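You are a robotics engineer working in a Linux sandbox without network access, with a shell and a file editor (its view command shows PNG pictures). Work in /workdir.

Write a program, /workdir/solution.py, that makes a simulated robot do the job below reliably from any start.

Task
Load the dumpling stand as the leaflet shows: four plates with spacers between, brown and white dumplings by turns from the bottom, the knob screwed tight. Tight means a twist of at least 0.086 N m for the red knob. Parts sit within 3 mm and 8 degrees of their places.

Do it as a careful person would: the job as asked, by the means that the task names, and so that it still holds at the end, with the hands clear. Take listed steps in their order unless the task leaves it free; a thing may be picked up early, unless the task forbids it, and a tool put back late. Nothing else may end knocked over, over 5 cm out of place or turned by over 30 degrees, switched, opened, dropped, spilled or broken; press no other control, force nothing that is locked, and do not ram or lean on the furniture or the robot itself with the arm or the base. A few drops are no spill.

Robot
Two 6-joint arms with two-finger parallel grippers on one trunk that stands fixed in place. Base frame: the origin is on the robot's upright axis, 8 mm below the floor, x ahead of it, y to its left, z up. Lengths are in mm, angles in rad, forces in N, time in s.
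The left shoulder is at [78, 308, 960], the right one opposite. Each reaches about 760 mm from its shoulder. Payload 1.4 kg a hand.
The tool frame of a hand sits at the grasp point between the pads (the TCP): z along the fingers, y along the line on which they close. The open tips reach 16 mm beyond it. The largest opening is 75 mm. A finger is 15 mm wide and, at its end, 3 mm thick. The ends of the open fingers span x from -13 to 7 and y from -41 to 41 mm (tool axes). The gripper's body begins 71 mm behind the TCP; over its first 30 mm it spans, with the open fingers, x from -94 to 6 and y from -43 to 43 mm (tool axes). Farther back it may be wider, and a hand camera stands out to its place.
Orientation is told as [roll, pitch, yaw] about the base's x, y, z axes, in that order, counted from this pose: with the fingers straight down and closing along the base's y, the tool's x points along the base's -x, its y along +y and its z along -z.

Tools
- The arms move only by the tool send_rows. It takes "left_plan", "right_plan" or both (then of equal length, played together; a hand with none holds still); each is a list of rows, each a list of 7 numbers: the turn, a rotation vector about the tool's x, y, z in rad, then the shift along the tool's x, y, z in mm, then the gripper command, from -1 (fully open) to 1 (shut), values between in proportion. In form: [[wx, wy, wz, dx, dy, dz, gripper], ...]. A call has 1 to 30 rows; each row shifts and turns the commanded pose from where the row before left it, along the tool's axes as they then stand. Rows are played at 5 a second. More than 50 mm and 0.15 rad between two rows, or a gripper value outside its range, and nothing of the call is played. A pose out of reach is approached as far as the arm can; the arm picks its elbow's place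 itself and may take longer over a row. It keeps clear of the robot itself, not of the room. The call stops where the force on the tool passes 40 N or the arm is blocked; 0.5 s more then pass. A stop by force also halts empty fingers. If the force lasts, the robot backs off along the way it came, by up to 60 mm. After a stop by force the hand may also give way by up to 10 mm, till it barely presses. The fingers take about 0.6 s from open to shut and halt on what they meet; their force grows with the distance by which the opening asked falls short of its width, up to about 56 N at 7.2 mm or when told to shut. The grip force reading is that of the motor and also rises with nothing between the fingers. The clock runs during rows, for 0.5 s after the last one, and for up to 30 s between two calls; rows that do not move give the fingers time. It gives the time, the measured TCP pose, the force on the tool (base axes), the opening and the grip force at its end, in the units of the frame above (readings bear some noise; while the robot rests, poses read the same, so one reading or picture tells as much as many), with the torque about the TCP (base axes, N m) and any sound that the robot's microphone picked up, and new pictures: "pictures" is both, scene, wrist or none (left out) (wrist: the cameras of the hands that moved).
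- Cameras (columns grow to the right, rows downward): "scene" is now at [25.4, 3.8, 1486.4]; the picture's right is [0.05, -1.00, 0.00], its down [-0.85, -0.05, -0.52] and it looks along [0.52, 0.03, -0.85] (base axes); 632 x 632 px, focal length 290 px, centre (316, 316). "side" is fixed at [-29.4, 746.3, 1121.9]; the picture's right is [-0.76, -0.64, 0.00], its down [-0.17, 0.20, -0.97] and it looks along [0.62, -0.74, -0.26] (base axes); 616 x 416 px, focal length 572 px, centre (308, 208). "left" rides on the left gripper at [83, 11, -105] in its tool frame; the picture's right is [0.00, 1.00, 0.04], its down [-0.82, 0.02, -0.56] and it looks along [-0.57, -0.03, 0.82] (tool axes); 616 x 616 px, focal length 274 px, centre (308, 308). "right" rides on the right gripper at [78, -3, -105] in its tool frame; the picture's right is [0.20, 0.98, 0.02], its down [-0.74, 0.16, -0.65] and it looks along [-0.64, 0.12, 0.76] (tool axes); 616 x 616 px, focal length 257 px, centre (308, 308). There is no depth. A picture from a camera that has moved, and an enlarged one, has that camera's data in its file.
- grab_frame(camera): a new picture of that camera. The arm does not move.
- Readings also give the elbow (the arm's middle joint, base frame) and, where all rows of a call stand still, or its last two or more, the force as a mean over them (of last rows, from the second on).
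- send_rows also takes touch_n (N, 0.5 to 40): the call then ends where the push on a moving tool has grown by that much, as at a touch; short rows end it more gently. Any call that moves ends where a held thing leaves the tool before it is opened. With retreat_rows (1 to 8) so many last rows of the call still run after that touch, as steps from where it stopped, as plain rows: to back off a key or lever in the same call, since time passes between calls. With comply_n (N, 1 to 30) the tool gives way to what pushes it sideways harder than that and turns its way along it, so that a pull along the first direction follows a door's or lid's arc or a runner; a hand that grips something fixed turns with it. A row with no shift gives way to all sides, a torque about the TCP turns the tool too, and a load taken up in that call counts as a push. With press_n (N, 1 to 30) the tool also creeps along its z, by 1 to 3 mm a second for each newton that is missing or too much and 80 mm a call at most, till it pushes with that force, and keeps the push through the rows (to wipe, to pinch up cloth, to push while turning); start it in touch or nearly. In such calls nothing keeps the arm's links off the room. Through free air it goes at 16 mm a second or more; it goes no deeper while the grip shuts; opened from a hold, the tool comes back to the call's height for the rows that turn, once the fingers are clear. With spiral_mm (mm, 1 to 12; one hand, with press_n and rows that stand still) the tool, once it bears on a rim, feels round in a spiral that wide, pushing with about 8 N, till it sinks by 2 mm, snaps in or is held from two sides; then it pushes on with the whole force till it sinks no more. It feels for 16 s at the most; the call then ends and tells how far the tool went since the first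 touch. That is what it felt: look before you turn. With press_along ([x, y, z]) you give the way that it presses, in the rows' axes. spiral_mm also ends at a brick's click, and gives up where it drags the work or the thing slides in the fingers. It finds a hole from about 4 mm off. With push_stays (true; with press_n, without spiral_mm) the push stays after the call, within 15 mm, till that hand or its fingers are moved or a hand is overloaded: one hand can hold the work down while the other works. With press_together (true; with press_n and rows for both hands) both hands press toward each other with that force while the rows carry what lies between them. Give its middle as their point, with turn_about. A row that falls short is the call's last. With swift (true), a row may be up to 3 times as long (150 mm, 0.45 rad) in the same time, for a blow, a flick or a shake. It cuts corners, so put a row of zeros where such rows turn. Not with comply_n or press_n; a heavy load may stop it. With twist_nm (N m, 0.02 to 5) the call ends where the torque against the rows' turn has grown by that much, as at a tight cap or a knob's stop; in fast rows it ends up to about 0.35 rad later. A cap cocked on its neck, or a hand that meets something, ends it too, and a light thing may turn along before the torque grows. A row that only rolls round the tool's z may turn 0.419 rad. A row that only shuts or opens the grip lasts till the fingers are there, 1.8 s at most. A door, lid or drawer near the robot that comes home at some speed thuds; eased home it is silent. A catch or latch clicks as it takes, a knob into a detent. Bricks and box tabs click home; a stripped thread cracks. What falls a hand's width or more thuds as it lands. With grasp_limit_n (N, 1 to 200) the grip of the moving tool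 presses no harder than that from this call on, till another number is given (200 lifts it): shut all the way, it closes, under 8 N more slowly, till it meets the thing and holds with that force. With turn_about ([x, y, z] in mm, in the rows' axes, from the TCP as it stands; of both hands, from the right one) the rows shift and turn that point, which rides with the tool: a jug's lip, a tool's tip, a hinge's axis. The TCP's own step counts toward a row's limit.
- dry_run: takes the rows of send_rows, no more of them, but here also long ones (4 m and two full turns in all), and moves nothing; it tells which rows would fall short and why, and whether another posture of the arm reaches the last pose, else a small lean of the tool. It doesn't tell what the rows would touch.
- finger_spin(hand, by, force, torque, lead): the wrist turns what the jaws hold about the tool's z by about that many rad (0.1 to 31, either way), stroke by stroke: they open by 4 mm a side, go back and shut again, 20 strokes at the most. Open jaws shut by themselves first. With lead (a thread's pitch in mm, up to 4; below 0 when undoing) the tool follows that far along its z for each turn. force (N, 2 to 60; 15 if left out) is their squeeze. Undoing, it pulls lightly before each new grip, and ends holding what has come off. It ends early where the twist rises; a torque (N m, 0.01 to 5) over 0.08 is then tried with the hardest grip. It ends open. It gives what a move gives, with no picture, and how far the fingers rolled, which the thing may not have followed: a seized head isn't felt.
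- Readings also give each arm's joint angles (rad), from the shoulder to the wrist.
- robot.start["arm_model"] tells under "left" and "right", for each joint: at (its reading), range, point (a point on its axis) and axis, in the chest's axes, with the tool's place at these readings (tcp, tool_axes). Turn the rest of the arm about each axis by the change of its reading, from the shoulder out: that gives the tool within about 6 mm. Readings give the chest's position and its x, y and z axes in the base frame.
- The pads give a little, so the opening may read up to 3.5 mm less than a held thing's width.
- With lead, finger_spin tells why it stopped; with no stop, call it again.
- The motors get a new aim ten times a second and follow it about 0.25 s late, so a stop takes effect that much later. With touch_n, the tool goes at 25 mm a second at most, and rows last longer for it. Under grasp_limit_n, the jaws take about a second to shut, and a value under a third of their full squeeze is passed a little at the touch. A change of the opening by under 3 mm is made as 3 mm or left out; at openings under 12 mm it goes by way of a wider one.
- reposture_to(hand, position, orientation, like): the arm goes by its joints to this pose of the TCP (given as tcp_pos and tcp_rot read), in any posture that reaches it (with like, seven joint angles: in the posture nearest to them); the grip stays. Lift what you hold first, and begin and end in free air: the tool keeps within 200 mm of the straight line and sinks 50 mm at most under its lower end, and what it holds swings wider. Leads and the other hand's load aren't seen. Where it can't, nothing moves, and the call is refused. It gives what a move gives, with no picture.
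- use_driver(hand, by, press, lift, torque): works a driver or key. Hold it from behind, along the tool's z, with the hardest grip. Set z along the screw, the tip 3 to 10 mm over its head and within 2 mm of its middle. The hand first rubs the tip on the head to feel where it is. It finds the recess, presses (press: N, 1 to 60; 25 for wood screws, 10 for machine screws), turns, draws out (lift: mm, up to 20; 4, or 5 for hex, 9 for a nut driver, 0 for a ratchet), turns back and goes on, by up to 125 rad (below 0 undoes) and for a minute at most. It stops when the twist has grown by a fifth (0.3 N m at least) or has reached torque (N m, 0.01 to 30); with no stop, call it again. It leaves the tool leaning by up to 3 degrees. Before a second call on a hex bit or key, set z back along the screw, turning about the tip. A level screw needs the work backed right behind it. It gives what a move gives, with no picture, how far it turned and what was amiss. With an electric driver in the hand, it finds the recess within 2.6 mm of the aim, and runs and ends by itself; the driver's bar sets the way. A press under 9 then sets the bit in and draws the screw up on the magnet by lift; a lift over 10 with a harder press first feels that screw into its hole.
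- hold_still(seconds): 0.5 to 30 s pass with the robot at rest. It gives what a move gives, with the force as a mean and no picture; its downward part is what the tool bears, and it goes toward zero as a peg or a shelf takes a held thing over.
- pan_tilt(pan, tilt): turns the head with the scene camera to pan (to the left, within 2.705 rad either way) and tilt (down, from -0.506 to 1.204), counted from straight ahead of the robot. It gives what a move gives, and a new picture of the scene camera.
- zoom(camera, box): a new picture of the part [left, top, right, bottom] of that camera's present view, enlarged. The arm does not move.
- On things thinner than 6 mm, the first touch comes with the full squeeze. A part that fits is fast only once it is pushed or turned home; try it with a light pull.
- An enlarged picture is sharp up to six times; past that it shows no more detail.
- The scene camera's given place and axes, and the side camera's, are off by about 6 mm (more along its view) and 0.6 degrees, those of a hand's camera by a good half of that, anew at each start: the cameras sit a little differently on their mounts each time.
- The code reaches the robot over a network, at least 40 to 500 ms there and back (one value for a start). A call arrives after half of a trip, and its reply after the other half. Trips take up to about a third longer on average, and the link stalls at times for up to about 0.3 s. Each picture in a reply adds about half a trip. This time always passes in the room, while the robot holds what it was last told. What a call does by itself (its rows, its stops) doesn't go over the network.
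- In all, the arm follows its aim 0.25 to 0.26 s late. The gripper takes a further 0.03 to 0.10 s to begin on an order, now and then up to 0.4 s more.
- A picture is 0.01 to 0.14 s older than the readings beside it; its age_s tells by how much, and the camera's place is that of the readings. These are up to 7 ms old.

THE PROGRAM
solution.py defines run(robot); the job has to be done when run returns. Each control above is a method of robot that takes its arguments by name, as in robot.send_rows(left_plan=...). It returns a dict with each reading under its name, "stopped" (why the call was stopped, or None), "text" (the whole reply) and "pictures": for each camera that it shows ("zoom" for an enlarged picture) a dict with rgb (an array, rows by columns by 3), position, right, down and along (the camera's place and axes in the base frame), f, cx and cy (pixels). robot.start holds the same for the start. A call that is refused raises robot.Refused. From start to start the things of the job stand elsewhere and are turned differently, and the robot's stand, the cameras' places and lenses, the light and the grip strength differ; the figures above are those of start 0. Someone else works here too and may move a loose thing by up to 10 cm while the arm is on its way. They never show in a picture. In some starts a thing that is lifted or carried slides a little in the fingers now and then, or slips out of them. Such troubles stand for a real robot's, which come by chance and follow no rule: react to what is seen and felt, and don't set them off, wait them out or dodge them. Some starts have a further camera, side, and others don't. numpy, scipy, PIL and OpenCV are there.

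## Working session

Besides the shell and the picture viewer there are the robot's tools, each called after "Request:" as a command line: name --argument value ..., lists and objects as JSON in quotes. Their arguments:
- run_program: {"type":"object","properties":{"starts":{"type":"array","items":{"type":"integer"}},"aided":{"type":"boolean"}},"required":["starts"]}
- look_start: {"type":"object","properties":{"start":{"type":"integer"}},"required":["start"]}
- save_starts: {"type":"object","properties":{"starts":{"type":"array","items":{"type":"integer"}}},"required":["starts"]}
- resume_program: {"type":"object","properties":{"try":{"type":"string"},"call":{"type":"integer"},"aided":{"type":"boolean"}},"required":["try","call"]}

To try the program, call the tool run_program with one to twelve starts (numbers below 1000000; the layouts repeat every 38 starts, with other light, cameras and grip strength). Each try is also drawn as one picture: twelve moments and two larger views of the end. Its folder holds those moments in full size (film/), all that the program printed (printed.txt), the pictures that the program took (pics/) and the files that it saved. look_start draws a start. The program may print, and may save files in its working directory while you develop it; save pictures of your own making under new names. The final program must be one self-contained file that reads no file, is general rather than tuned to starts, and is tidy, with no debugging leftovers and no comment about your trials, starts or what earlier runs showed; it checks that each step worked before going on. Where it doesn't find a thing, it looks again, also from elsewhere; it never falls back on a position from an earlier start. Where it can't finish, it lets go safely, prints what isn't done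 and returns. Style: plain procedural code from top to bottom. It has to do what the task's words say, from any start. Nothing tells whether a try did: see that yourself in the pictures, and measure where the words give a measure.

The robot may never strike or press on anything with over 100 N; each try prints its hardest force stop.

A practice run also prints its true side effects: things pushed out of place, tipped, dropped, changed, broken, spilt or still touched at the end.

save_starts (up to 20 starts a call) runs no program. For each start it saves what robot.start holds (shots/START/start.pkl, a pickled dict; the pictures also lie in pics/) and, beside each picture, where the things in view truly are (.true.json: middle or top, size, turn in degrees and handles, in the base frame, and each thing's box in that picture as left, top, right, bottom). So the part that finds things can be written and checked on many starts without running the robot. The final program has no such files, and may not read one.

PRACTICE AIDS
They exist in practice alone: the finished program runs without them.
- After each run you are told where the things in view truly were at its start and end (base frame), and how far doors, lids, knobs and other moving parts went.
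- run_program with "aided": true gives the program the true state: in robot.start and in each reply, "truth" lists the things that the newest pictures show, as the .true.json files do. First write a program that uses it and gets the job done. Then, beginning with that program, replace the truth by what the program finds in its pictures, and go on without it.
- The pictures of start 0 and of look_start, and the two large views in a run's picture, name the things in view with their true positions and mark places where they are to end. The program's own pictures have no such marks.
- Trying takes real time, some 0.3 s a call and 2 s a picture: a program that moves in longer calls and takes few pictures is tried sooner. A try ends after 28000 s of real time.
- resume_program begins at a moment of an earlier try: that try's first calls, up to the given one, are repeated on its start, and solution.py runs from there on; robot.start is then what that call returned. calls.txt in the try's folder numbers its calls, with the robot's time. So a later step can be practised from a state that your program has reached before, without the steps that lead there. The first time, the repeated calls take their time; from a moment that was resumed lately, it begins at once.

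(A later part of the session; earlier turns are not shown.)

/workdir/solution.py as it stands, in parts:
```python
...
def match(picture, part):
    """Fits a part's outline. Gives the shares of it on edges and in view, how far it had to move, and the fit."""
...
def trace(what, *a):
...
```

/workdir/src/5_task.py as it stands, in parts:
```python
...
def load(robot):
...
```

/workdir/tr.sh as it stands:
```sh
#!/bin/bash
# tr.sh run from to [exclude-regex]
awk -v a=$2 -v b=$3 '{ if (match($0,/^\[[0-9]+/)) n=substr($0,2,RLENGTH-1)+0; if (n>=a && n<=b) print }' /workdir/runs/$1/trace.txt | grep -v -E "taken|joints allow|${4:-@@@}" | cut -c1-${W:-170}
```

```bash
cd /workdir; W=170 ./tr.sh 065_start131 1444 1660 "drive|settle|TRUTH (brown|black|steamer|stand|red)" | head -110
```

```text
[1444 2200s] TRUTH white dumpling (437.0, -73.0, 839.0, 0, 1.0)
[1444 2200s] TRUTH white dumpling (409.0, -10.0, 839.0, 0, -121.0)
[1444 2200s] TRUTH white dumpling (439.0, -73.0, 930.0, 0, 103.0)
[1445 2203s] STEP 20 []
[1448 2209s] look left inspect<check_top s=0.983 11 
[1449 2209s] look right inspect<check_top s=0.983 11 
[1449 2209s] NOTE top wh12 True 2.07
[1449 2209s] PLAN 18.06 wh12 [481. -30. 924.] right [23. 40.] [482. -28. 909.] 0.00
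[1449 2209s] NOTE top wh14 True 1.63
[1449 2209s] NOTE top wh13 True 1.73
[1449 2209s] STEP 19 dumpling white []
[1451 2212s] PLAN 18.06 wh12 [481. -30. 924.] right [23. 40.] [482. -28. 909.] 0.00
[1453 2218s] look right behold<pick s=0.984 5 
[1454 2218s] axis wh12 0.18 0.58 110 -156 [482. -32. 924.]
[1455 2218s] look right behold<pick s=0.984 4 
[1456 2218s] look left behold<pick s=0.984 11 pl1:0.87/10(-0.6 0.7 0.1|0.1 0.0) wh12:0.43/1
[1457 2218s] look scene behold<pick s=0.983 7 pl3:0.53/0
[1457 2218s] NOTE TROUBLE the dumpling does not lie as it seemed to 
[1457 2218s] STEP 19 dumpling white []
[1467 2237s] look scene survey<recover s=0.984 9 
[1467 2237s] look scene survey<recover s=0.984 3 
[1467 2237s] look scene survey<recover s=0.984 8 
[1467 2237s] look scene survey<recover s=0.984 0 
[1467 2237s] look scene survey<recover s=0.984 0 
[1471 2253s] PLAN -inf
[1471 2253s] PLAN -inf
[1471 2253s] PLAN -inf
[1471 2253s] PLAN -inf
[1471 2253s] PLAN -inf
[1471 2253s] PLAN -inf
[1471 2253s] PLAN -inf
[1471 2253s] PLAN -inf
[1471 2253s] PLAN -inf
[1471 2253s] PLAN -inf
[1471 2253s] PLAN -inf
[1471 2253s] PLAN -inf
[1471 2253s] PLAN -inf
[1471 2253s] PLAN -inf
[1471 2253s] PLAN -inf
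[1471 2253s] PLAN -inf
[1471 2253s] PLAN -inf
[1471 2253s] PLAN 18.32 wh12 [480. -31. 924.] right [16. 55.] [ 396. -162.  759.] -0.38
[1471 2253s] PLAN 22.62 wh12 [ 396. -162.  772.] right [22. 45.] [483. -28. 910.] 0.00
[1473 2260s] look right behold<pick s=0.984 5 wh12:0.70/13(-5.8 -7.2 3.0|1.9 -0.0)
[1474 2260s] axis wh12 0.23 0.52 0 0 [474. -26. 929.]
[1477 2264s] look right behold<pick s=0.984 8 wh12:0.48/2
[1478 2264s] look left behold<pick s=0.984 9 pl3:0.67/15(-0.3 -0.0 0.1|1.1 1.0)
[1479 2264s] look scene behold<pick s=0.984 3 pl3:0.50/2
[1482 2269s] TRUTH white dumpling (436.0, -73.0, 839.0, 0, 1.0)
[1483 2271s] NOTE touch 3.17 50.29
[1485 2274s] NOTE touch 4.17 8.92
[1487 2276s] TRUTH white dumpling (439.0, -74.0, 930.0, 0, 103.0)
[1488 2278s] NOTE touch 5.17 43.94
[1490 2280s] NOTE touch 6.17 123.49
[1492 2283s] NOTE touch 7.17 50.29
[1495 2288s] NOTE touch 9.27 10.21
[1497 2290s] NOTE touch 10.57 90.39
[1504 2299s] NOTE touch 11.67 -5.02
[1512 2309s] NOTE squeeze 8.57 [np.float64(0.20000000000000007)]
[1514 2312s] NOTE touch 9.57 50.29
[1514 2312s] NOTE TROUBLE the fingers did not get hold of the dumpling 
[1514 2312s] STEP 19 dumpling white []
[1524 2328s] look scene survey<recover s=0.984 9 wh12:0.50/1
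[1524 2328s] look scene survey<recover s=0.984 3 
[1524 2328s] look scene survey<recover s=0.984 8 
[1524 2328s] look scene survey<recover s=0.984 0 
[1524 2328s] look scene survey<recover s=0.984 0 
[1528 2344s] PLAN -inf
[1528 2344s] PLAN -inf
[1528 2344s] PLAN -inf
[1528 2344s] PLAN -inf
[1528 2344s] PLAN -inf
[1528 2344s] PLAN -inf
[1528 2344s] PLAN -inf
[1528 2344s] PLAN -inf
[1528 2344s] PLAN -inf
[1528 2344s] PLAN -inf
[1528 2344s] PLAN -inf
[1528 2344s] PLAN -inf
[1528 2344s] PLAN -inf
[1528 2344s] PLAN -inf
[1528 2344s] PLAN -inf
[1528 2344s] PLAN -inf
[1528 2344s] PLAN -inf
[1528 2344s] PLAN -inf
[1528 2344s] PLAN -inf
[1528 2344s] PLAN -inf
[1528 2344s] PLAN -inf
[1528 2344s] PLAN -inf
[1528 2344s] PLAN -inf
[1528 2344s] PLAN -inf
[1528 2344s] PLAN -inf
[1528 2344s] PLAN -inf
[1528 2344s] PLAN -inf
[1528 2344s] PLAN -inf
[1528 2344s] PLAN -inf
[1528 2344s] PLAN -inf
[1528 2344s] PLAN -inf
[1528 2344s] PLAN -inf
[1528 2344s] PLAN -inf
[1528 2344s] PLAN -inf
[1528 2344s] PLAN -inf
[1528 2344s] PLAN -inf
[1528 2344s] PLAN -inf
[1528 2344s] PLAN -inf
[1528 2344s] PLAN -13.48 wh12 [470. -28. 932.] right [18. 25.] [ 396. -162.  759.] -1.57
[1528 2344s] PLAN -inf
[1528 2344s] PLAN -inf
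[1528 2344s] PLAN -8.52 wh12 [470. -28. 932.] right [18. 25.] [ 396. -162.  759.] -1.57
[1528 2344s] PLAN -inf
```

```bash
cd /workdir; ls runs/065_start131 | head -20; ls runs/065_start131 | grep -E "14(4[89]|5[0-9]|7[3-9])"; ls runs/065_start131/pics | tail -5; sed -n '/^def find_axis/,/^def find_m/p' src/3_vision.py
```

```text
c0001.pkl
c0008.pkl
c0028.pkl
c0066.pkl
c0152.pkl
c0216.pkl
c0294.pkl
c0330.pkl
c0366.pkl
c0452.pkl
c0526.pkl
c0592.pkl
c0628.pkl
c0669.pkl
c0743.pkl
c0836.pkl
c0901.pkl
c0933.pkl
c0965.pkl
c1048.pkl
c1449.pkl
c1457.pkl
o1448.jpg
o1449.jpg
o1453.jpg
o1455.jpg
o1456.jpg
o1457.jpg
o1473.jpg
o1477.jpg
o1478.jpg
o1479.jpg
992_zoom.png
993_zoom.json
993_zoom.png
997_left.json
997_left.png
def find_axis(picture, part, favour=.25):
    """Turns a dumpling in the model if its pleats clearly show that it stands or lies otherwise. Gives whether so."""
    poses = [where(part)] + [shift(*middle(part)) @ turn(2, a * DEG) @ turn(1, tip * DEG)
                             @ shift(0, 0, -MIDDLE['dumpling'] * MODEL['scale'])
                             for tip, a in [(0, 0), *itertools.product((30, 60, 90, 110, 130), range(0, 360, 12))]]
    scores = [pleat_score(picture, T) + favour * (lean_of(T) < 15 * DEG) for T in poses]
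    trace('axis', part, scores[0], max(scores), poses[np.argmax(scores)])
    otherwise = max(scores) > scores[0] + .3
    if otherwise:
        attach(part, part['on'], inv(where(part['on'])) @ poses[np.argmax(scores)], [3, 3, 3, .15, .15, .05])
    return otherwise


def pose_scores(picture, spots, T, points, tangents, blur):
    view = inv(where(picture['camera'])) @ where(MODEL['board'])
    across = normals(picture, view @ shift(*spots.mean(0)) @ T, points, tangents)[1]
    rays = apply(view @ T, points)[:, None]
    return np.concatenate([edge_score(picture, project(picture, rays + some @ view[:3, :3].T), across, blur)
                           for some in np.array_split(spots, len(spots) // 4000 + 1)])


def candidates(picture, kind, colour, floor, farthest):
    """Places in a picture where such a part may lie on a floor: (score, pose on the board, picture)."""
    eye = (inv(where(MODEL['board'])) @ where(picture['camera']))[:3, 3]
    rows, columns = np.mgrid[:picture['rgb'].shape[0]:2, :picture['rgb'].shape[1]:2]
    spots = on_board(picture, np.c_[columns.ravel(), rows.ravel()] + .5, floor + MIDDLE[kind]) - [0, 0, MIDDLE[kind]]
    width = min(RADIUS[kind], 20) * picture['f'] / np.median(norm(spots - eye, axis=1))
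    if colour == 'steel':
        sizes, rim = [.94, .98, 1.02, 1.06], rings([(RADIUS[kind], MIDDLE[kind])])
        likely = np.max([pose_scores(picture, spots, sized(np.eye(4)), size * rim, np.cross([0, 0, .02], rim), 1.5)
                         for size in sizes], axis=0) - .22
    else:
        sizes, mask = [1], colour_mask(picture, colour)
        inner, outer = (cv2.GaussianBlur(mask, (0, 0), k * width)[::2, ::2].ravel() for k in (.5, 2))
        edges = pose_scores(picture, spots, sized(np.eye(4)), *outline(kind, eye - np.median(spots, axis=0), 3), 3)
        likely = (inner > .6) * (edges + (inner - outer) / 2) - .15
    peaks = (likely > 0) & (likely == cv2.dilate(likely.reshape(rows.shape), np.ones((int(width) | 1,) * 2)).ravel())
    within = norm(spots[:, :2] - on_rod(0)[:2], axis=1) < 62 if floor else spots[:, 0] < farthest
    found = []
    for peak in spots[peaks & within & (spots[:, 0] > 170) & (abs(spots[:, 1]) < 750)]:
        near = spots[norm(spots - peak, axis=1) < MIDDLE[kind]]
        tries = []
        for rest, size in itertools.product(resting_poses(kind), sizes):
            points, tangents = outline(kind, apply(inv(rest), eye - peak), 2 + RADIUS[kind] / 10)
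            scores = pose_scores(picture, near, sized(rest), size * points, tangents, 1.5)
            tries.append((scores.max() - .03 * lean_of(rest), shift(*near[scores.argmax()]) @ rest, picture))
            if len(tries) >= len(sizes) and max(t[0] for t in tries) < .12:
                break
        found.append(max(tries, key=lambda t: t[0]))
    return found


def find_missing(pictures):
```

```bash
cd /workdir && ls runs/065_start131/pics | grep -E "^14(4[89]|5[0-9]|7[3-9]).*png"; python3 -c "
from PIL import Image
import glob
fs=['runs/065_start131/o1449.jpg','runs/065_start131/o1453.jpg']+sorted(glob.glob('runs/065_start131/pics/145[34]_*.png'))[:2]
ims=[Image.open(f).convert('RGB').resize((616,616)) for f in fs]
W=Image.new('RGB',(1232,1232))
for i,m in enumerate(ims): W.paste(m,((i%2)*616,(i//2)*616))
W.save('/tmp/a.png'); print(fs)
"; sed -n '/^def pleat_score/,/^def find_axis/p' src/3_vision.py
```

```text
1452_zoom.png
1453_zoom.png
1458_zoom.png
1473_zoom.png
1475_zoom.png
1477_zoom.png
1479_zoom.png
['runs/065_start131/o1449.jpg', 'runs/065_start131/o1453.jpg', 'runs/065_start131/pics/1453_zoom.png']
def pleat_score(picture, pose):
    """How well the ripples of light on a dumpling run toward its tip, if it has that pose."""
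    T = sized(inv(where(picture['camera'])) @ pose)
    heights, a = np.linspace(6, 29, 10)[:, None], np.arange(0, 360, 3) * DEG
    radii = np.interp(heights, *np.array(BUN)[1:-1, 1::-1].T)
    points = np.dstack([radii * np.cos(a), radii * np.sin(a), heights + 0 * a])
    facing = (points - [0, 0, 12]) @ inv(T)[:3, 3] > 5.5 * norm(inv(T)[:3, 3])
    light = np.where(facing, np.log(sample(picture['smooth'], project(picture, apply(T, points))).sum(2) + 20), np.nan)
    ripples = np.nan_to_num(np.tanh(25 * (2 * light - np.roll(light, 3, 1) - np.roll(light, -3, 1))))
    return (ripples[3:] * ripples[:-3]).sum() / 100


def find_axis(picture, part, favour=.25):
```

View /tmp/a.png

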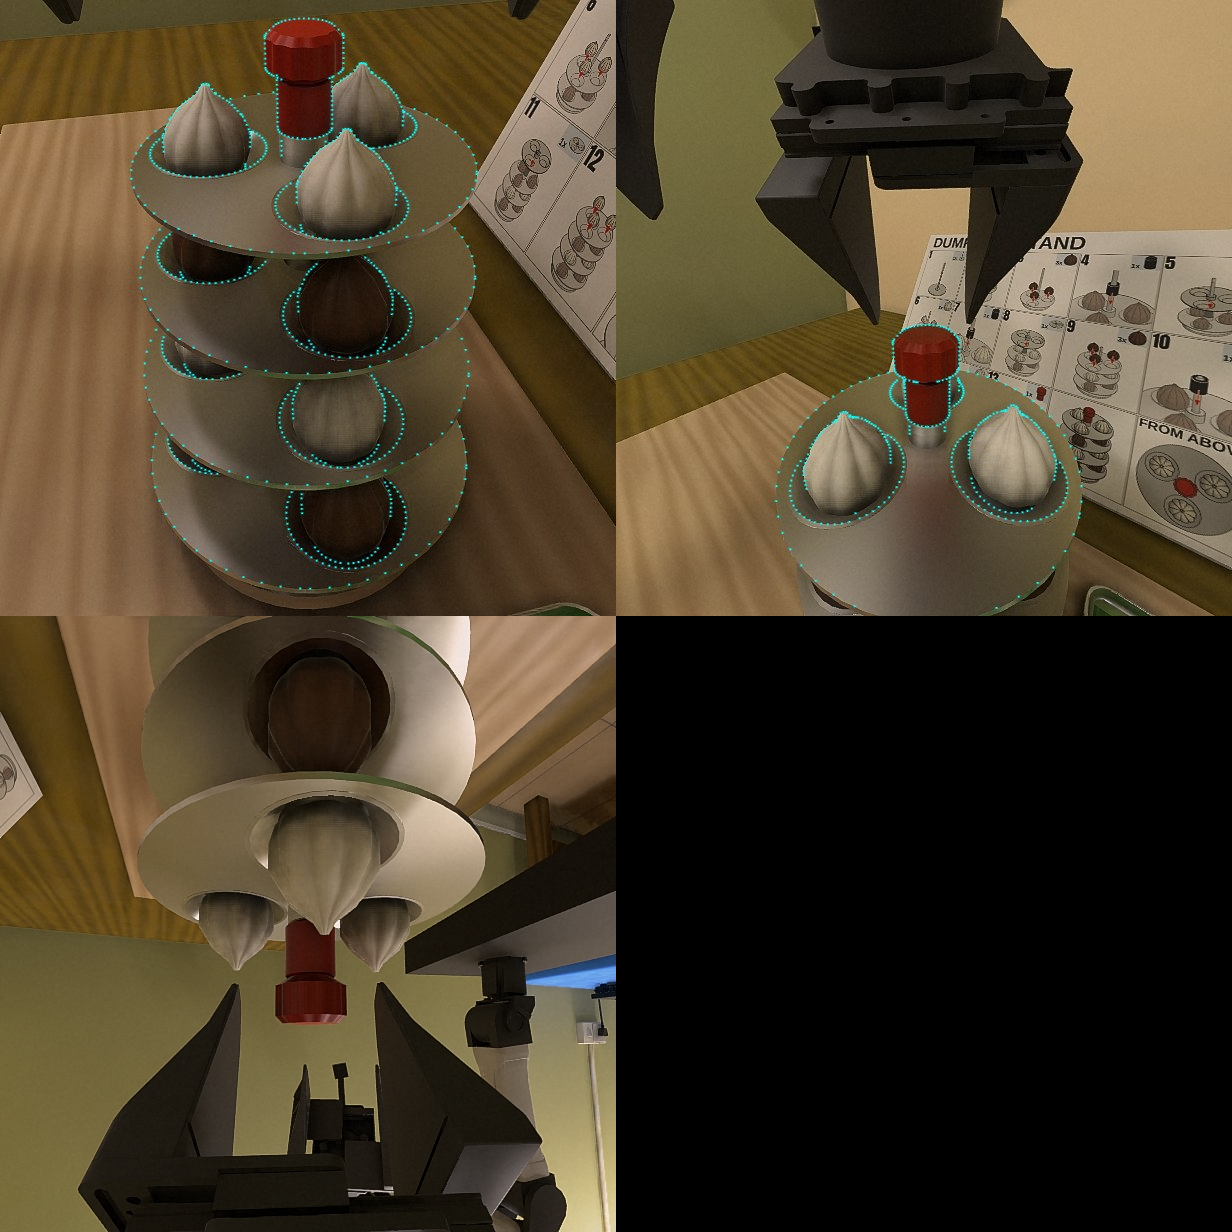

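```bash
cd /workdir; sed -n '/^def match/,/^def pleat_score/p' src/3_vision.py | head -175
```

```text
def match(picture, part):
    """Fits a part's outline. Gives the shares of it on edges and in view, how far it had to move, and the fit."""
    camera, kind, scale = picture['camera'], part['kind'], MODEL['scale']
    T = inv(where(camera)) @ where(part)
    size = picture['rgb'].shape[1::-1]
    pixel = norm(apply(T, [0, 0, HEIGHT[kind] / 2])) / picture['f']
    squash = np.eye(3)
    if kind == 'dumpling' and part['state'] == 'held':
        squash -= (1 - part['on']['gap'] / 2 / RADIUS[kind] / scale) * np.outer(*[part['pose'][1, :3]] * 2)
    eye = inv(squash) @ inv(T)[:3, 3] / scale
    points, tangents = np.array(outline(kind, eye, np.clip(2 * pixel, 1, 3))) @ squash
    ahead = apply(sized(T), points)
    pixels = project(picture, ahead)
    seen = (pixels > 6).all(1) & (pixels < np.subtract(size, 6)).all(1) & (ahead[:, 2] > 30)
    if seen.sum() > 12:
        seen[seen] = ~hidden(where(camera)[:3, 3], apply(where(camera), ahead[seen]), blockers(picture, part), 1)
    if seen.sum() <= 12 or seen.mean() < .12 or RADIUS[kind] < 5 * pixel or kind == 'plate' and eye[2] < -5:
        return 0, 0, 0, None
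    points, tangents = points[seen], tangents[seen]

    # The variables: the part's pose against the camera, the common scale, and a swelling of this outline alone.
    G = np.vstack([sensitivity(part) - adjoint(inv(T)) @ sensitivity(camera), np.eye(1, UNKNOWNS),
                   np.zeros(UNKNOWNS)])
    noise = np.hypot(ROUGHNESS[kind], .3 * pixel)
    own = np.r_[[.6 * noise] * 3, [.5 * noise / max(RADIUS[kind], HEIGHT[kind])] * 3, 1e-4,
                .003 + .7 * noise / RADIUS[kind]]
    prior = G @ MODEL['cov'] @ G.T + np.diag(own ** 2)
    swell = points - [0, 0, MIDDLE[kind]]
    flow = np.dstack([np.tile(axis, (len(points), 1)) for axis in np.eye(3)]
                     + [np.cross(axis, scale * points) for axis in np.eye(3)] + [points, swell])

    def predict(step):
        moved = T @ motion(step)
        shape = (scale + step[6]) * points + step[7] * swell
        pixels, across = normals(picture, moved, shape, tangents)
        v, dv = apply(moved, shape)[..., None], moved[:3, :3] @ flow
        slope = picture['f'] * (dv[:, :2] - v[:, :2] * dv[:, 2:] / v[:, 2:]) / v[:, 2:]
        return pixels, across, slope, np.einsum('nc,nck->nk', across, slope)

    step = np.zeros(8)
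    pixels, across, slope, A = predict(step)
    spread = np.sqrt(((A @ prior) * A).sum(1).mean())
    root, best, width = np.linalg.cholesky(prior), np.zeros(8), 1.7
    while width * spread > 1.5:
        draws = best + width * np.vstack([np.zeros(8), RNG.normal(size=(500, 8))])
        few = slice(None, None, len(points) // 120 + 1)
        moved = pixels[few, None] + (slope[few] @ root @ (draws - best).T).transpose(0, 2, 1)
        score = edge_score(picture, moved, across[few], 3 if width * spread > 6 else 1.5)
        best = draws[(score - .003 * (draws ** 2).sum(1)).argmax()]
        step, width = root @ best, width / 3
        pixels, across, slope, A = predict(step)
    sigma = noise / pixel
    for reach in np.array([4, 3, 2.5, 2, 1.5]) + 1.5 * sigma:
        offsets, strength = nearest_edges(picture, pixels, across, reach)
        offsets = np.clip(offsets, -2 * reach, 2 * reach)
        target, miss = offsets + A @ step, offsets
        for _ in range(3):
            weight = (strength > 4) / (1 + (3 * miss / reach) ** 2) ** 2 / sigma ** 2
            weight *= min(.5, np.sqrt(3 / len(points)))
            information = A.T @ (A * weight[:, None])
            step = np.linalg.solve(inv(prior) + information, A.T @ (weight * target))
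            miss = target - A @ step
        pixels, across, slope, A = predict(step)
    quality = np.mean((abs(miss) < .5 + 1.2 * sigma) & (strength > 6))
    surprise = step @ np.linalg.solve(prior, step)
    trace('fit', picture, part, pixels, quality, surprise, seen.mean(), spread, step)
    return quality * (surprise < 30), seen.mean(), surprise, (G, prior, information, step)


def fit(picture, part, least=.55):
    """Refines the model by a part's outline, and weighs up how far the picture bears the part out."""
    quality, share, _, result = match(picture, part)
    part['doubts'] = np.clip(part['doubts'] + 4 * share * (.5 - quality), 0, 3)
    if quality >= least:
        absorb(*result)
        part['seen'] = True
    return quality >= least


def confirmed(part):
    return part['seen'] and part['doubts'] < .5


def seek(picture, node, moves, group):
    """Makes that one of the moves of a node with which a group of parts fits the picture best."""
    start, scores = node['pose'], []
    for move in moves:
        node['pose'] = start @ move
        quality, share, surprise = np.array([match(picture, part)[:3] for part in group]).T
        weights = share * [RADIUS[part['kind']] for part in group]
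        scores.append(quality * np.exp(-surprise / 60) @ weights / (weights.sum() + 5))
    node['pose'] = start @ moves[np.argmax(scores)]
    trace('seek', node, scores)


def prepare(name, picture):
    arms = [(inv(where(arm['on']) @ arm['frames'][joint]), body) for side, arm in ARMS.items()
            for joint, body in arm_solids(side, arm['gap'])[:3 if side == name else None]]
    return dict(picture, camera=CAMERAS[name], arms=arms,
                smooth=cv2.GaussianBlur(picture['rgb'].astype(np.float32), (0, 0), .8))


def orient(picture):
    """Finds roughly how a camera on an arm that is not yet calibrated is turned."""
    camera = picture['camera']
    rays, across = [], []
    for part in known_parts():
        T = sized(inv(where(camera)) @ where(part))
        points, tangents = outline(part['kind'], inv(T)[:3, 3], 8)
        rays.append(apply(T, points)[::2])
        across.append(normals(picture, T, points, tangents)[1][::2])
    rays, across = np.vstack(rays), np.vstack(across)
    free = ~hidden(where(camera)[:3, 3], apply(where(camera), rays), picture['arms'], 3)
    best = np.zeros(3)
    for blur, step, n in ((3, .014, 11), (1.5, .005, 3)):
        turns = best + step * np.array(list(itertools.product(range(-n, n + 1), repeat=3)))
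        scores = [edge_score(picture, project(picture, (rays[free] @ Rotation.from_rotvec(some).as_matrix())
                                              .transpose(1, 0, 2)), across[free], blur)
                  for some in np.array_split(turns, 20)]
        best = turns[np.concatenate(scores).argmax()]
    G = sensitivity(camera)[3:]
    absorb(G, G @ MODEL['cov'] @ G.T, np.eye(3) / .015 ** 2, best)


def study(picture):
    """Fits all known parts in a picture, the large and near ones first."""
    G = sensitivity(picture['camera'])[3:]
    if np.trace(G @ MODEL['cov'] @ G.T) > .045 ** 2:
        orient(picture)
    eye = where(picture['camera'])[:3, 3]
    for part in sorted(known_parts(), key=lambda p: norm(where(p)[:3, 3] - eye) / RADIUS[p['kind']]):
        fit(picture, part)
    trace('look', picture)


def find_fingertips(pictures):
    """Measures where a hand's camera sits against the open fingertips that show in all its pictures."""
    camera = pictures[0]['camera']
    edges = np.vstack([FINGERTIP, np.multiply(FINGERTIP, (1, -1, 1))])
    points = np.vstack([np.linspace(a, b, 8) for a, b in edges])
    across = normals(pictures[0], inv(camera['pose']), points, np.repeat(edges[:, 1] - edges[:, 0], 8, 0))[1]
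    rays, best = apply(inv(camera['pose']), points), np.zeros(3)
    for blur, step, n in ((1.5, .8, 12), (.7, .15, 8)):
        moves = best + step * np.array(list(itertools.product(range(-n, n + 1), repeat=3)))
        scores = np.mean([edge_score(picture, project(picture, rays[:, None] + moves), across, blur)
                          for picture in pictures], axis=0)
        best = moves[scores.argmax()]
    trace('note', 'fingertips', best, scores.max())
    if scores.max() > .4:
        G = -adjoint(shift(*-rays.mean(0)))[:3] @ np.eye(UNKNOWNS)[camera['at']]
        prior, information = G @ MODEL['cov'] @ G.T, np.diag(1 / np.square([.2, .3, .8]))
        absorb(G, prior, information, np.linalg.solve(inv(prior) + information, information @ best))


def colour_mask(picture, colour):
    r, g, b = np.moveaxis(picture['smooth'] + 5, 2, 0)
    light = np.percentile(g, 90)
    return {'red': (r > 2 * g) & (r > 1.8 * b),
            'black': (np.maximum(r, g) < .45 * light) & (r < 1.35 * g) & (g < 1.3 * r),
            'brown': (r > 1.15 * g) & (r < 2.2 * g) & (g < .7 * light),
            'white': (g > .6 * light) & (b > .6 * r) & (g < 1.2 * r),
            'green': (g > 1.2 * r) & (g > 1.4 * b)}[colour].astype(np.float32)


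def on_board(picture, pixels, height):
    """Where the rays through the pixels pass that height over the board, in the board's frame."""
    T = inv(where(MODEL['board'])) @ where(picture['camera'])
    rays = np.c_[(pixels - [picture['cx'], picture['cy']]) / picture['f'], np.ones(len(pixels))] @ T[:3, :3].T
    return T[:3, 3] + rays * (height - T[2, 3]) / rays[:, 2:]


def resting_poses(kind):
    """The ways in which a full-size part can lie, with its middle over the origin, as far as its outline tells."""
    if kind == 'plate':
        return [turn(2, a * DEG) for a in range(0, 120, 8)]
```

```bash
cd /workdir && grep -h -A2 " axis " runs/06[0-5]*/trace.txt runs/05[0-9]*/trace.txt | awk '/ axis /{ if ($6-$5>0.3) {print; p=2; next} else p=0} p>0{print "      " $0; p--}' | cut -c1-150 | head -70; grep -E "NOTE (touch|squeeze)|STEP|TROUBLE" runs/065_start137/trace.txt | sed -e 's/np.float64//' | cut -c1-60 | awk '{printf "%s | ", $0} /STEP/{print ""}' | sed -e 's/NOTE //g' -e 's/ [0-9]*s\]/]/g' | cut -c1-420
```

```text
[67 133s] axis br9 0.54 0.87 0 0 [ 438. -329.  766.]
      [68 133s] look right behold<pick s=0.945 11 
      [68 133s] NOTE TROUBLE the dumpling does not lie as it seemed to 
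[84 164s] axis br9 0.41 0.74 0 0 [ 438. -329.  766.]
      [85 164s] look right behold<pick s=0.945 13 
      [85 164s] NOTE TROUBLE the dumpling does not lie as it seemed to 
[158 288s] axis br6 0.13 0.48 110 168 [ 455. -126.  761.]
      [159 288s] look right behold<pick s=0.930 21 
      [159 288s] NOTE TROUBLE the dumpling does not lie as it seemed to 
[952 1418s] axis br6 0.36 0.94 30 -12 [ 453. -126.  759.]
      [953 1418s] look right behold<pick s=0.932 14 
      [953 1418s] NOTE TROUBLE the dumpling does not lie as it seemed to 
[969 1452s] axis br6 -0.09 0.70 0 0 [ 455. -127.  761.]
      [970 1452s] look right behold<pick s=0.932 13 
      [971 1456s]   drive right 5 [ 1  1  1 -1 -1  1] [-1.2 -2.3 -3.6 -6.8  7.5  0.4] F [-0.1, -0.4, 0.1] gap 46.70
[1113 1416s] axis wh13 0.15 0.54 130 -144 [ 466. -142.  759.]
      [1114 1416s] look right behold<pick s=0.991 10 
      [1114 1416s] NOTE TROUBLE the dumpling does not lie as it seemed to 
[1311 1664s] axis wh13 -0.07 0.79 30 60 [ 465. -144.  755.]
      [1312 1664s] look right behold<pick s=0.992 12 
      [1312 1664s] NOTE TROUBLE the dumpling does not lie as it seemed to 
[1328 1695s] axis wh13 -0.15 1.10 0 0 [ 466. -142.  758.]
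      [1329 1695s] look right behold<pick s=0.992 13 
      [1329 1695s] NOTE TROUBLE the dumpling does not lie as it seemed to 
[70 144s] axis br10 0.35 0.71 60 -156 [ 499. -192.  765.]
      [71 144s] look right behold<pick s=0.985 15 pl1:0.49/0
      [71 144s] NOTE TROUBLE the dumpling does not lie as it seemed to 
[1236 1738s] axis br10 0.21 0.74 30 24 [ 497. -194.  765.]
      [1237 1738s] look right behold<pick s=0.989 17 br10:0.52/2
      [1238 1738s] look left behold<pick s=0.989 7 
[1255 1770s] axis br10 0.49 1.10 0 0 [ 500. -193.  765.]
      [1256 1770s] look right behold<pick s=0.989 15 
      [1257 1773s]   drive right 5 [-1  1 -1 -1 -1  1] [-0.7 -0.7  1.9  5.5  5.2 -1.1] F [-1.2, -0.1, 0.9] gap 48.00
[68 137s] axis br7 0.91 1.25 0 0 [ 548. -136.  760.]
      [69 137s] look right behold<pick s=0.971 14 
      [70 139s]   drive right 5 [-1  1 -1 -1 -1 -1] [-0.5  0.9  2.4 -1.2 -0.6  0.3] F [-1.4, 0.3, 0.8] gap 48.00
[1454 2218s] axis wh12 0.18 0.58 110 -156 [482. -32. 924.]
      [1455 2218s] look right behold<pick s=0.984 4 
      [1456 2218s] look left behold<pick s=0.984 11 pl1:0.87/10(-0.6 0.7 0.1|0.1 0.0) wh12:0.43/1
[1531 2351s] axis wh12 0.08 0.63 0 0 [474. -33. 932.]
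      [1532 2351s] look right behold<pick s=0.984 5 
      [1532 2351s] NOTE TROUBLE the dumpling does not lie as it seemed to 
[1549 2390s] axis wh12 0.32 0.68 110 -156 [479. -35. 928.]
      [1550 2390s] look right behold<pick s=0.984 5 
      [1550 2390s] NOTE TROUBLE the dumpling does not lie as it seemed to 
[1569 2430s] axis wh12 0.03 0.38 30 36 [482. -34. 923.]
      [1570 2430s] look right behold<pick s=0.984 5 
      [1570 2430s] NOTE TROUBLE the dumpling does not lie as it seemed to 
[6 11s] axis br7 0.02 0.61 90 -96 [ 556. -231.  769.]
      [6 11s] cand br7 0.37 [ 556. -231.  769.] lean 90.00 0.28
[6 11s] axis br7 0.02 0.47 90 -84 [584. -62. 769.]
      [6 11s] cand br7 0.37 [584. -62. 769.] lean 90.00 0.21
[6 11s] axis br8 0.05 0.42 90 -96 [580. -86. 769.]
      [6 11s] cand br8 0.35 [580. -86. 769.] lean 90.00 0.21
[6 11s] axis br8 0.03 0.62 90 60 [ 555. -231.  769.]
      [6 11s] cand br8 0.35 [ 555. -231.  769.] lean 90.00 0.49
[6 11s] axis br8 0.03 0.40 90 72 [580. -89. 769.]
      [6 11s] cand br8 0.35 [580. -89. 769.] lean 90.00 0.20
[6 11s] axis br8 0.03 0.41 90 -96 [ 578. -102.  769.]
      [6 11s] cand br8 0.34 [ 578. -102.  769.] lean 90.00 0.18
[6 11s] axis br8 0.07 0.72 110 60 [ 550. -274.  769.]
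      [6 11s] cand br8 0.29 [ 550. -274.  769.] lean 110.00 0.30
[6 11s] axis br8 0.22 0.61 90 72 [ 551. -265.  769.]
      [6 11s] FOUND br8 0.26 [ 542. -266.  763.] lean 94.38 0.72
[6 11s] axis br9 -0.03 0.60 90 60 [ 537. -349.  768.]
      [6 11s] cand br9 0.21 [ 537. -349.  768.] lean 90.00 0.13
[6 11s] axis br9 0.26 0.76 30 96 [344. 507. 768.]
      [6 11s] cand br9 0.21 [344. 507. 768.] lean 30.00 0.19
      [6 11s] FOUND kn17 0.54 [ 260. -170.  765.] lean 80.03 0.98
[8 27s] axis br9 0.17 0.49 60 -120 [ 559. -224.  760.]
[1] STEP 0 [] | 
[8] STEP 0 [] | 
[28] STEP 0 plate steel [] | 
[91] STEP 1 dumpling brown [] | 
[114] touch 2.42 -5.02 | [122] squeeze -0.58 [(0.5)] | [129] touch 1.42 -5.66 | [137] squeeze -1.38 [(0.85)] | [143] touch 1.62 -5.03 | [151] squeeze -1.08 [(0.6)] | [160] touch 0.92 -5.63 | [168] squeeze -2.08 [(1.1)] | [169] touch -2.08 161.68 | [191] STEP 2 dumpling brown [] | 
[226] touch 2.45 -5.03 | [234] squeeze -0.55 [(0.5125)] | [241] touch 1.45 -5.66 | [249] squeeze -1.35 [(0.42500000000000004)] | [254] touch 0.65 -5.04 | [262] squeeze -2.05 [(0.8125)] | [270] touch 0.95 -5.01 | [278] squeeze -2.05 [(0.8)] | [284] touch -0.05 -5.03 | [292] squeeze -1.75 [(0.08750000000000002)] | [300] touch -0.75 -5.65 | [308] squeeze -3.75 [(0.3875)] | [319] touch -1.75 -5.61 | [327] squeeze -4.55 [
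[384] touch 2.47 -5.62 | [392] squeeze -0.53 [(0.6625)] | [403] touch 2.47 -6.25 | [411] squeeze -0.33 [(0.48750000000000004)] | [418] touch 0.67 15.98 | [430] touch 1.67 -5.60 | [438] squeeze -1.03 [(0.9624999999999999)] | [439] touch -1.03 141.95 | [482] touch 2.50 -5.65 | [490] squeeze -0.50 [(0.6875)] | [496] touch 2.50 -5.03 | [504] squeeze -0.30 [(0.5125)] | [510] touch 0.70 -5.03 | [518] squeeze -2.00 [(0.9749
[570] STEP 5 plate steel [] | 
[609] STEP 6 dumpling white [] | 
[624] touch 2.56 -5.03 | [632] squeeze -0.44 [(0.38749999999999996)] | [638] touch 1.56 -5.67 | [646] squeeze -1.24 [(0.675)] | [651] touch 0.76 -5.04 | [659] squeeze -2.44 [(1.5125)] | [660] touch -2.44 123.49 | [685] STEP 7 dumpling white [] | 
[721] touch 2.57 -5.61 | [729] squeeze -0.43 [(0.45)] | [735] touch 1.57 -5.03 | [743] squeeze -1.23 [(0.575)] | [745] touch 0.77 14.65 | [751] touch 1.77 -5.03 | [759] squeeze -0.93 [(0.9125000000000001)] | [760] touch -0.93 8.92 | [786] STEP 8 dumpling white [] | 
[803] touch 2.57 -5.02 | [811] squeeze -0.43 [(0.425)] | [821] touch 1.57 -6.26 | [829] squeeze -1.23 [(0.8875000000000001)] | [831] touch -1.23 89.77 | [859] STEP 9 spacer black [] | 
[891] STEP 10 plate steel [] | 
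[928] STEP 11 dumpling brown [] | 
[944] touch 2.59 -5.03 | [952] squeeze -0.41 [(0.6875)] | [959] touch 2.59 -5.66 | [967] squeeze -0.21 [(0.2875)] | [969] touch 0.79 75.75 | [982] touch 1.79 -6.22 | [990] squeeze -0.91 [(0.525)] | [1009] touch 1.09 -5.52 | [1017] squeeze -1.91 [(1.2000000000000002)] | [1018] touch -1.91 253.33 | [1042] STEP 12 dumpling brown [] | 
[1072] touch 3.39 -5.03 | [1080] squeeze 0.39 [(0.29999999999999993)] | [1082] touch 1.39 8.92 | [1087] touch 2.39 -5.04 | [1095] squeeze -0.41 [(0.675)] | [1111] touch 1.59 -6.19 | [1119] squeeze -0.41 [(0.07499999999999996)] | [1126] touch 0.59 -5.02 | [1134] squeeze -2.41 [(0.4375)] | [1141] touch -0.41 -5.66 | [1149] squeeze -3.41 [(0.7125)] | [1155] touch -1.41 -5.03 | [1163] squeeze -4.61 [(1.475)] | [1164] tou
[1207] touch 2.39 -5.67 | [1215] squeeze -0.41 [(0.4875)] | [1221] touch 1.59 -5.03 | [1229] squeeze -1.41 [(0.7250000000000001)] | [1237] touch 1.59 -5.65 | [1245] squeeze -1.41 [(0.5375000000000001)] | [1256] touch 0.59 -5.61 | [1264] squeeze -2.21 [(1.125)] | [1265] touch -2.21 62.39 | [1285] STEP 14 spacer black [] | 
[1322] STEP 15 plate steel [] | 
[1366] STEP 16 dumpling white [] | 
[1381] touch 3.11 -5.03 | [1389] squeeze 0.41 [(0.2875)] | [1395] touch 1.41 -5.03 | [1403] squeeze -1.39 [(0.9375)] | [1404] touch -1.39 90.39 | [1425] STEP 17 dumpling white [] | 
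[1454] touch 2.61 -5.02 | [1462] squeeze -0.39 [(0.5)] | [1468] touch 1.61 -5.67 | [1476] squeeze -1.19 [(0.4)] | [1481] touch 0.81 -5.04 | [1489] squeeze -1.89 [(0.85)] | [1490] touch -1.89 75.75 | [1518] STEP 18 dumpling white [] | 
[1537] touch 2.61 -5.67 | [1545] squeeze -0.39 [(0.6)] | [1551] touch 1.61 -5.03 | [1559] squeeze -1.19 [(1.0375)] | [1560] touch -1.19 75.75 | [1578] STEP 19 knob red [] | 
[1621] STEP 20 0 [] | 
[1637] STEP 20 1 [] | 
[1650] STEP 20 2 [] | 
[1666] STEP 20 3 [] | 
[1679] STEP 20 4 [] | 
[1692] STEP 20 5 [] | 
[1706] STEP 20 6 [] | 
[1719] STEP 20 7 [] | 
[1733] STEP 20 8 [] | 
[1746] STEP 20 9 [] | 
[1760] STEP 20 10 [] | 
[1775] STEP 20 11 [] | 
[1788] STEP 20 12 [] | 
[1815] STEP 20 13 [] | 
[1844] STEP 20 14 [] | 
[1853] STEP 20 [] | 
```

```bash
cd /workdir; ls -tr *.py *.md *.txt 2>/dev/null | tr '\n' ' '; echo; grep -l "grasp_limit_n" *.py | tr '\n' ' '; echo; ls runs | awk -F_ '{print $1}' | uniq -c | awk '{printf "%s:%s ", $2, $1}'; echo; sed -n '/^def send/,/^def [a-r]/p' src/4_motion.py | head -60; sed -n '/^def set_fingers/,/^def [a-r]/p' src/4_motion.py | head -30
```

```text
mont.py t1.py kin.py t2.py ba1.py base.py dims.py vis0.py cal1.py cal2.py cal3.py an.py t3.py t4.py x1.py t5.py t6.py t7.py dev.py ed.py t8.py t10.py fk.py t9.py fs.py fin.py sv.py mr.py gs.py fl.py fake.py fin2.py drift.py replay.py fin3.py rel.py rp.py rel2.py offs.py ps.py ps2.py hist.py jumps.py solution.py 
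gs.py solution.py 
001:1 003:1 004:4 005:1 006:1 007:1 008:12 009:2 010:2 011:6 012:1 013:1 014:1 015:1 016:1 017:12 018:1 019:12 020:1 021:1 022:1 023:1 024:1 025:1 026:1 027:1 028:1 029:1 030:1 031:1 032:1 033:1 034:1 035:1 036:1 037:12 038:1 039:1 040:1 041:12 042:1 043:1 044:12 045:1 046:1 047:1 048:1 049:1 050:12 051:1 052:1 053:1 054:12 055:1 056:1 057:1 058:1 059:12 060:12 061:1 062:12 063:1 064:1 065:12 
def send(robot, side, aims, **options):
    """Plays a list of motor aims, one a row, within the joints' limits."""
    arm = ARMS[side]
    aims, rows = np.clip(aims, -JOINT_LIMITS, JOINT_LIMITS), []
    for q in aims:
        for T in between(arm['aim'], arm_base(side) @ chain(q)[6], 48, .145):
            v = vector(inv(arm['aim']) @ T)
            rows.append([round(float(x), 9) for x in (*v[3:], *v[:3], arm['grip'])])
            arm['aim'] = T
    arm['aim'] = arm_base(side) @ chain(aims[-1])[6]
    for first in range(0, len(rows), 30):
        reply = take_readings(robot.send_rows(**{side + '_plan': rows[first:first + 30]}, **options))
        if reply['stopped']:
            for each in SIDE:
                ARMS[each]['aim'] = read_tool(reply, each)
            raise RuntimeError(f"the {side} arm was stopped: {reply['stopped']}")
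        if 'out of reach' in reply['text']:
            arm['aim'] = arm_base(side) @ chain(arm['q'] + arm['sag'])[6]
            raise RuntimeError(f'the {side} arm fell short of its aim')
    return reply


def anchor(robot, side):
def set_fingers(robot, side, gap, force=200, rest=None):
    """Moves the fingers, with the arm at rest."""
    rest = rest or ease_off(robot, side)
    ARMS[side]['grip'] = 1 - min(gap, 75) / 37.5
    send(robot, side, rest * 3, grasp_limit_n=force)


def snap(robot, name, point=None, width=0):
    """Takes a picture, enlarged to that width round a point if one is given."""
    if point is None:
        return prepare(name, robot.grab_frame(camera=name)['pictures'][name])
    whole = MODEL['views'][name]
    ray = apply(inv(where(CAMERAS[name])), point)
    size = min(whole['rgb'].shape[:2])
    half = np.clip(whole['f'] * width / 2 / max(ray[2], 1), size / 12, size / 2)
    u, v = np.clip(project(whole, ray), half, size - half)
    reply = robot.zoom(camera=name, box=[int(u - half), int(v - half), int(u + half), int(v + half)])
    return prepare(name, reply['pictures']['zoom'])


def look(robot, names, point=None, width=0):
```

```bash
cd /workdir && cat gs.py | head -30; for r in 003 004 005 006 007 009 010 012 013 014 015 016 018 020 021 022 023 024 025 026 027 028 029 030 031 032 033 034 035 036 038 039 040; do for d in runs/${r}_*; do n=$(grep -o 'grasp_limit_n[^,}]*' $d/calls.txt 2>/dev/null | sed 's/grasp_limit_n//' | sort | uniq -c | awk '{printf "%s%s x%s ", $2,$3,$1}'); echo "$d $n"; done; done 2>/dev/null | cut -c1-150 | head -45; head -c 600 runs/020*/calls.txt
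```

```text
import pickle,sys,glob,numpy as np
for d in sorted(glob.glob(f'runs/{sys.argv[1]}_*')):
    try: log=pickle.load(open(d+'/log.pkl','rb'))
    except Exception as e: print(d,e); continue
    out=[]
    for i,(n,k,r) in enumerate(log):
        if n=='send_rows' and k.get('grasp_limit_n',200)<10:
            s='right' if 'right_plan' in k else 'left'
            ask=37.5*(1-k[s+'_plan'][-1][6])
            nx=[x for x in log[i+1:i+4] if x[0]=='send_rows'][:1]
            r2=nx[0][2] if nx else r
            out.append('%d:%.1f/%.1f%s>%.1f/%.1f%s'%(i,r[s+'_finger_gap'],r[s+'_gripper_force'],'!' if r['stopped'] else '',r2[s+'_finger_gap'],r2[s+'_gripper_force'],'!' if r2['stopped'] else ''))
    print(d,'ask %.1f'%ask,' '.join(out[:int(sys.argv[2])]))
runs/003_start0 
runs/004_start0 
runs/004_start13 
runs/004_start4 
runs/004_start8 
runs/005_start4 
runs/006_start9 
runs/007_start9 
runs/009_start11 
runs/009_start19 
runs/010_start11 
runs/010_start16 
runs/012_start13 
runs/013_start16 
runs/014_start16 
runs/015_start16 
runs/016_start16 
runs/018_start1 
runs/020_start11 
runs/021_start11 
runs/022_start11 
runs/023_start11 
runs/024_start11 
runs/025_start18 
runs/026_start18 
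runs/027_start11 
runs/028_start11 
runs/029_start11 
runs/030_start11 
runs/031_start11 
runs/032_start18 
runs/033_start18 
runs/034_start10 
runs/035_start19 
runs/036_start19 
runs/038_start18 
runs/039_start18 
runs/040_start18 
1 1.2 s pan_tilt
2 4.5 s send_rows
3 8.4 s send_rows
4 8.6 s zoom
5 8.9 s zoom
6 9.3 s zoom
7 31.1 s send_rows
8 31.3 s grab_frame
9 35.9 s send_rows
10 36.1 s grab_frame
11 41.1 s send_rows
12 41.4 s grab_frame
13 45.8 s send_rows
14 46.1 s grab_frame
15 49.6 s send_rows
16 49.8 s grab_frame
17 55.0 s send_rows
18 55.2 s grab_frame
19 59.8 s send_rows
20 60.0 s grab_frame
21 65.3 s send_rows
22 65.5 s grab_frame
23 69.9 s send_rows
24 70.1 s grab_frame
25 73.8 s send_rows
26 74.0 s grab_frame
27 80.6 s send_rows
28 80.8 s grab_frame
29 83.0 s send_rows
30 84.9 s send_rows
31 85.2 s grab_frame
```

```bash
cd /workdir; cat > /tmp/gl.py <<'E'
import pickle,glob,collections,os
seen=set()
for d in sorted(glob.glob('runs/0[0-5]*_*')):
    r=d.split('/')[1][:3]
    if r in seen or not os.path.exists(d+'/log.pkl'): continue
    seen.add(r)
    try: log=pickle.load(open(d+'/log.pkl','rb'))
    except Exception as e: continue
    try: c=collections.Counter(k.get('grasp_limit_n') for n,k,_ in log if n=='send_rows' and k.get('grasp_limit_n',200)<20)
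    except Exception: continue
    print(d[5:],len(log),dict(c))
E
python3 /tmp/gl.py; ls runs/027_start11 | grep -v -E "^o|^c[0-9]"; ls -tr /tmp/*.py | tr '\n' ' '
```

```text
004_start0 49 {}
005_start4 31 {}
007_start9 170 {}
008_start0 17 {}
009_start11 218 {4: 3}
010_start11 129 {1: 2, 1.5: 2, 2: 3, 2.5: 2, 3: 2}
011_start0 883 {1.5: 12}
012_start13 32 {}
013_start16 14 {}
014_start16 13 {}
015_start16 258 {}
016_start16 111 {}
017_start0 1101 {1.5: 12}
019_start10 778 {1.5: 19}
024_start11 1094 {1.5: 10, 1: 271, 4: 14, 9: 83}
027_start11 786 {1: 95}
029_start11 1016 {1: 342}
030_start11 959 {1: 435}
031_start11 548 {1: 246}
034_start10 24 {}
035_start19 14 {}
036_start19 16 {}
037_start10 1038 {1: 24}
038_start18 1611 {}
039_start18 150 {}
040_start18 321 {}
041_start0 955 {12: 85}
042_start18 196 {}
043_start18 47 {}
044_start38 1584 {}
045_start47 88 {}
046_start47 105 {}
047_start47 106 {}
048_start47 277 {}
049_start47 72 {}
050_start20 1473 {}
051_start26 323 {}
052_start53 246 {}
053_start20 256 {}
054_start25 1946 {}
055_start63 46 {}
056_start60 24 {}
057_start63 20 {}
058_start25 342 {}
059_start101 1427 {}
calls.txt
film
film.png
log.pkl
pics
printed.txt
solution.py
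trace.txt
/tmp/x_hand.py /tmp/e2.py /tmp/fk.py /tmp/l.py /tmp/x0.py /tmp/q.py /tmp/p.py /tmp/h.py /tmp/f0.py /tmp/x1.py /tmp/s.py /tmp/g.py /tmp/v.py /tmp/h2.py /tmp/d.py /tmp/o.py /tmp/b.py /tmp/c.py /tmp/a.py /tmp/x_jam.py /tmp/r.py /tmp/h1.py /tmp/t2.py /tmp/sol.py /tmp/t.py /tmp/x_round.py /tmp/x_all.py /tmp/x.py /tmp/e.py /tmp/gl.py 
```

```bash
cd /workdir && for r in 044 050 054 059 060 062 065; do d=$(ls -d runs/${r}_* | head -1); echo "$r $(grep -E '^GRIP_FORCE' $d/solution.py | grep -o "'dumpling': [0-9.]*") slips: $(cat runs/${r}_*/trace.txt | grep -c -E 'TROUBLE.*(slipped|held dumpling|left the tool)')"; done; d=$(ls -d runs/044_* | head -1); sed -n '/^def pinch/,/^def [a-oq-z]/p' $d/solution.py | head -36
cat > /tmp/sq.py <<'E'
import re,glob,numpy as np
rows=[]
for f in sorted(glob.glob('runs/06[25]_*/trace.txt')):
    seq=[]
    for l in open(f):
        m=re.match(r'\[(\d+) \d+s\] NOTE touch (\S+) (\S+)',l)
        if m:
            if seq and seq[-1][0]=='s' and abs(seq[-1][1]-float(m[2]))<.5 and int(m[1])-seq[-1][3]<22 and float(m[2])<0.3:
                rows.append((f[5:17],seq,float(m[3])));seq=[]
            else: seq.append(('t',float(m[2]),float(m[3]),int(m[1])))
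        m=re.match(r'\[(\d+) \d+s\] NOTE squeeze (\S+) \[(?:np.float64\()?([-\d.e]+)',l)
        if m: seq.append(('s',float(m[2]),float(m[3]),int(m[1])))
print(len(rows))
F=np.array([r[1][-1][2] for r in rows]); print('final F',np.percentile(F,[0,5,25,50,75,100]).round(2), 'slipped',sum(r[2]<0 for r in rows))
n=np.array([sum(x[0]=='s' for x in r[1]) for r in rows]); print('squeezes',np.bincount(n))
print('with contact',sum(any(x[0]=='t' and x[2]>0 for x in r[1]) for r in rows))
first=np.array([[x for x in r[1] if x[0]=='s'][0][1:3] for r in rows]); print('first gap',np.percentile(first[:,0],[5,50,95]),'F',np.percentile(first[:,1],[5,25,50,75,95]).round(2))
# contact at next test as function of previous force and distance above previous end gap
D=[]
for _,seq,_ in rows:
    last=None
    for x in seq:
        if x[0]=='s': last=x
        elif last: D.append((last[2],x[1]-last[1],x[2]>0))
D=np.array(D)
for lo,hi in ((0,.2),(.2,.35),(.35,.5),(.5,.6),(.6,.7),(.7,.9)):
    print(lo,hi,end=': ')
    for a,b in ((0,1.3),(1.3,1.8),(1.8,2.3),(2.3,2.8),(2.8,5)):
        k=(D[:,0]>=lo)&(D[:,0]<hi)&(D[:,1]>=a)&(D[:,1]<b); print('%.1f-%.1f %d/%d'%(a,b,D[k,2].sum(),k.sum()),end='  ')
    print()
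E
python3 /tmp/sq.py
```

```text
044 'dumpling': .88 slips: 3
050 'dumpling': .88 slips: 0
054 'dumpling': .88 slips: 3
059 'dumpling': .88 slips: 9
060 'dumpling': .88 slips: 3
062 'dumpling': .88 slips: 6
065 'dumpling': .88 slips: 2
def pinch(robot, side, width):
    """Takes a soft part by one least step of the jaws. It begins just clear of the part, as else it would dent it."""
    arm = ARMS[side]
    rest = [arm['q'] + arm['sag']] * 3

    def ask(gap):
        arm['grip'] = 1 - gap / 37.5
        with contextlib.suppress(RuntimeError):
            send(robot, side, rest, grasp_limit_n=200)

    begin = width + 3.8
    for attempt in range(9):
        ask(begin + JAW_STEP)
        ask(arm['gap'] - .72 * JAW_STEP)
        clear = squeeze(robot, side) < TOUCH
        begin = arm['gap'] + (-1 if clear else 1)
        if clear:
            ask(arm['gap'] - .72 * JAW_STEP)
            if squeeze(robot, side) > GRIP_FORCE['dumpling'] - .025 * attempt:
                return True
    return False


def clamp(robot, side, kind):
304
final F [0.71 0.85 0.94 1.02 1.14 2.1 ] slipped 0
squeezes [  0  17 142  97  40   6   1   0   1]
with contact 47
first gap [-0.5  -0.11  0.4 ] F [0.11 0.45 0.55 0.65 0.9 ]
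0 0.2: 0.0-1.3 0/17  1.3-1.8 0/0  1.8-2.3 0/3  2.3-2.8 0/0  2.8-5.0 0/0  
0.2 0.35: 0.0-1.3 3/12  1.3-1.8 0/0  1.8-2.3 0/8  2.3-2.8 0/0  2.8-5.0 0/0  
0.35 0.5: 0.0-1.3 16/34  1.3-1.8 1/6  1.8-2.3 0/70  2.3-2.8 0/5  2.8-5.0 0/0  
0.5 0.6: 0.0-1.3 3/5  1.3-1.8 0/1  1.8-2.3 1/96  2.3-2.8 0/7  2.8-5.0 0/1  
0.6 0.7: 0.0-1.3 0/0  1.3-1.8 0/0  1.8-2.3 4/87  2.3-2.8 0/3  2.8-5.0 0/13  
0.7 0.9: 0.0-1.3 0/0  1.3-1.8 0/1  1.8-2.3 19/80  2.3-2.8 2/5  2.8-5.0 0/87  
```

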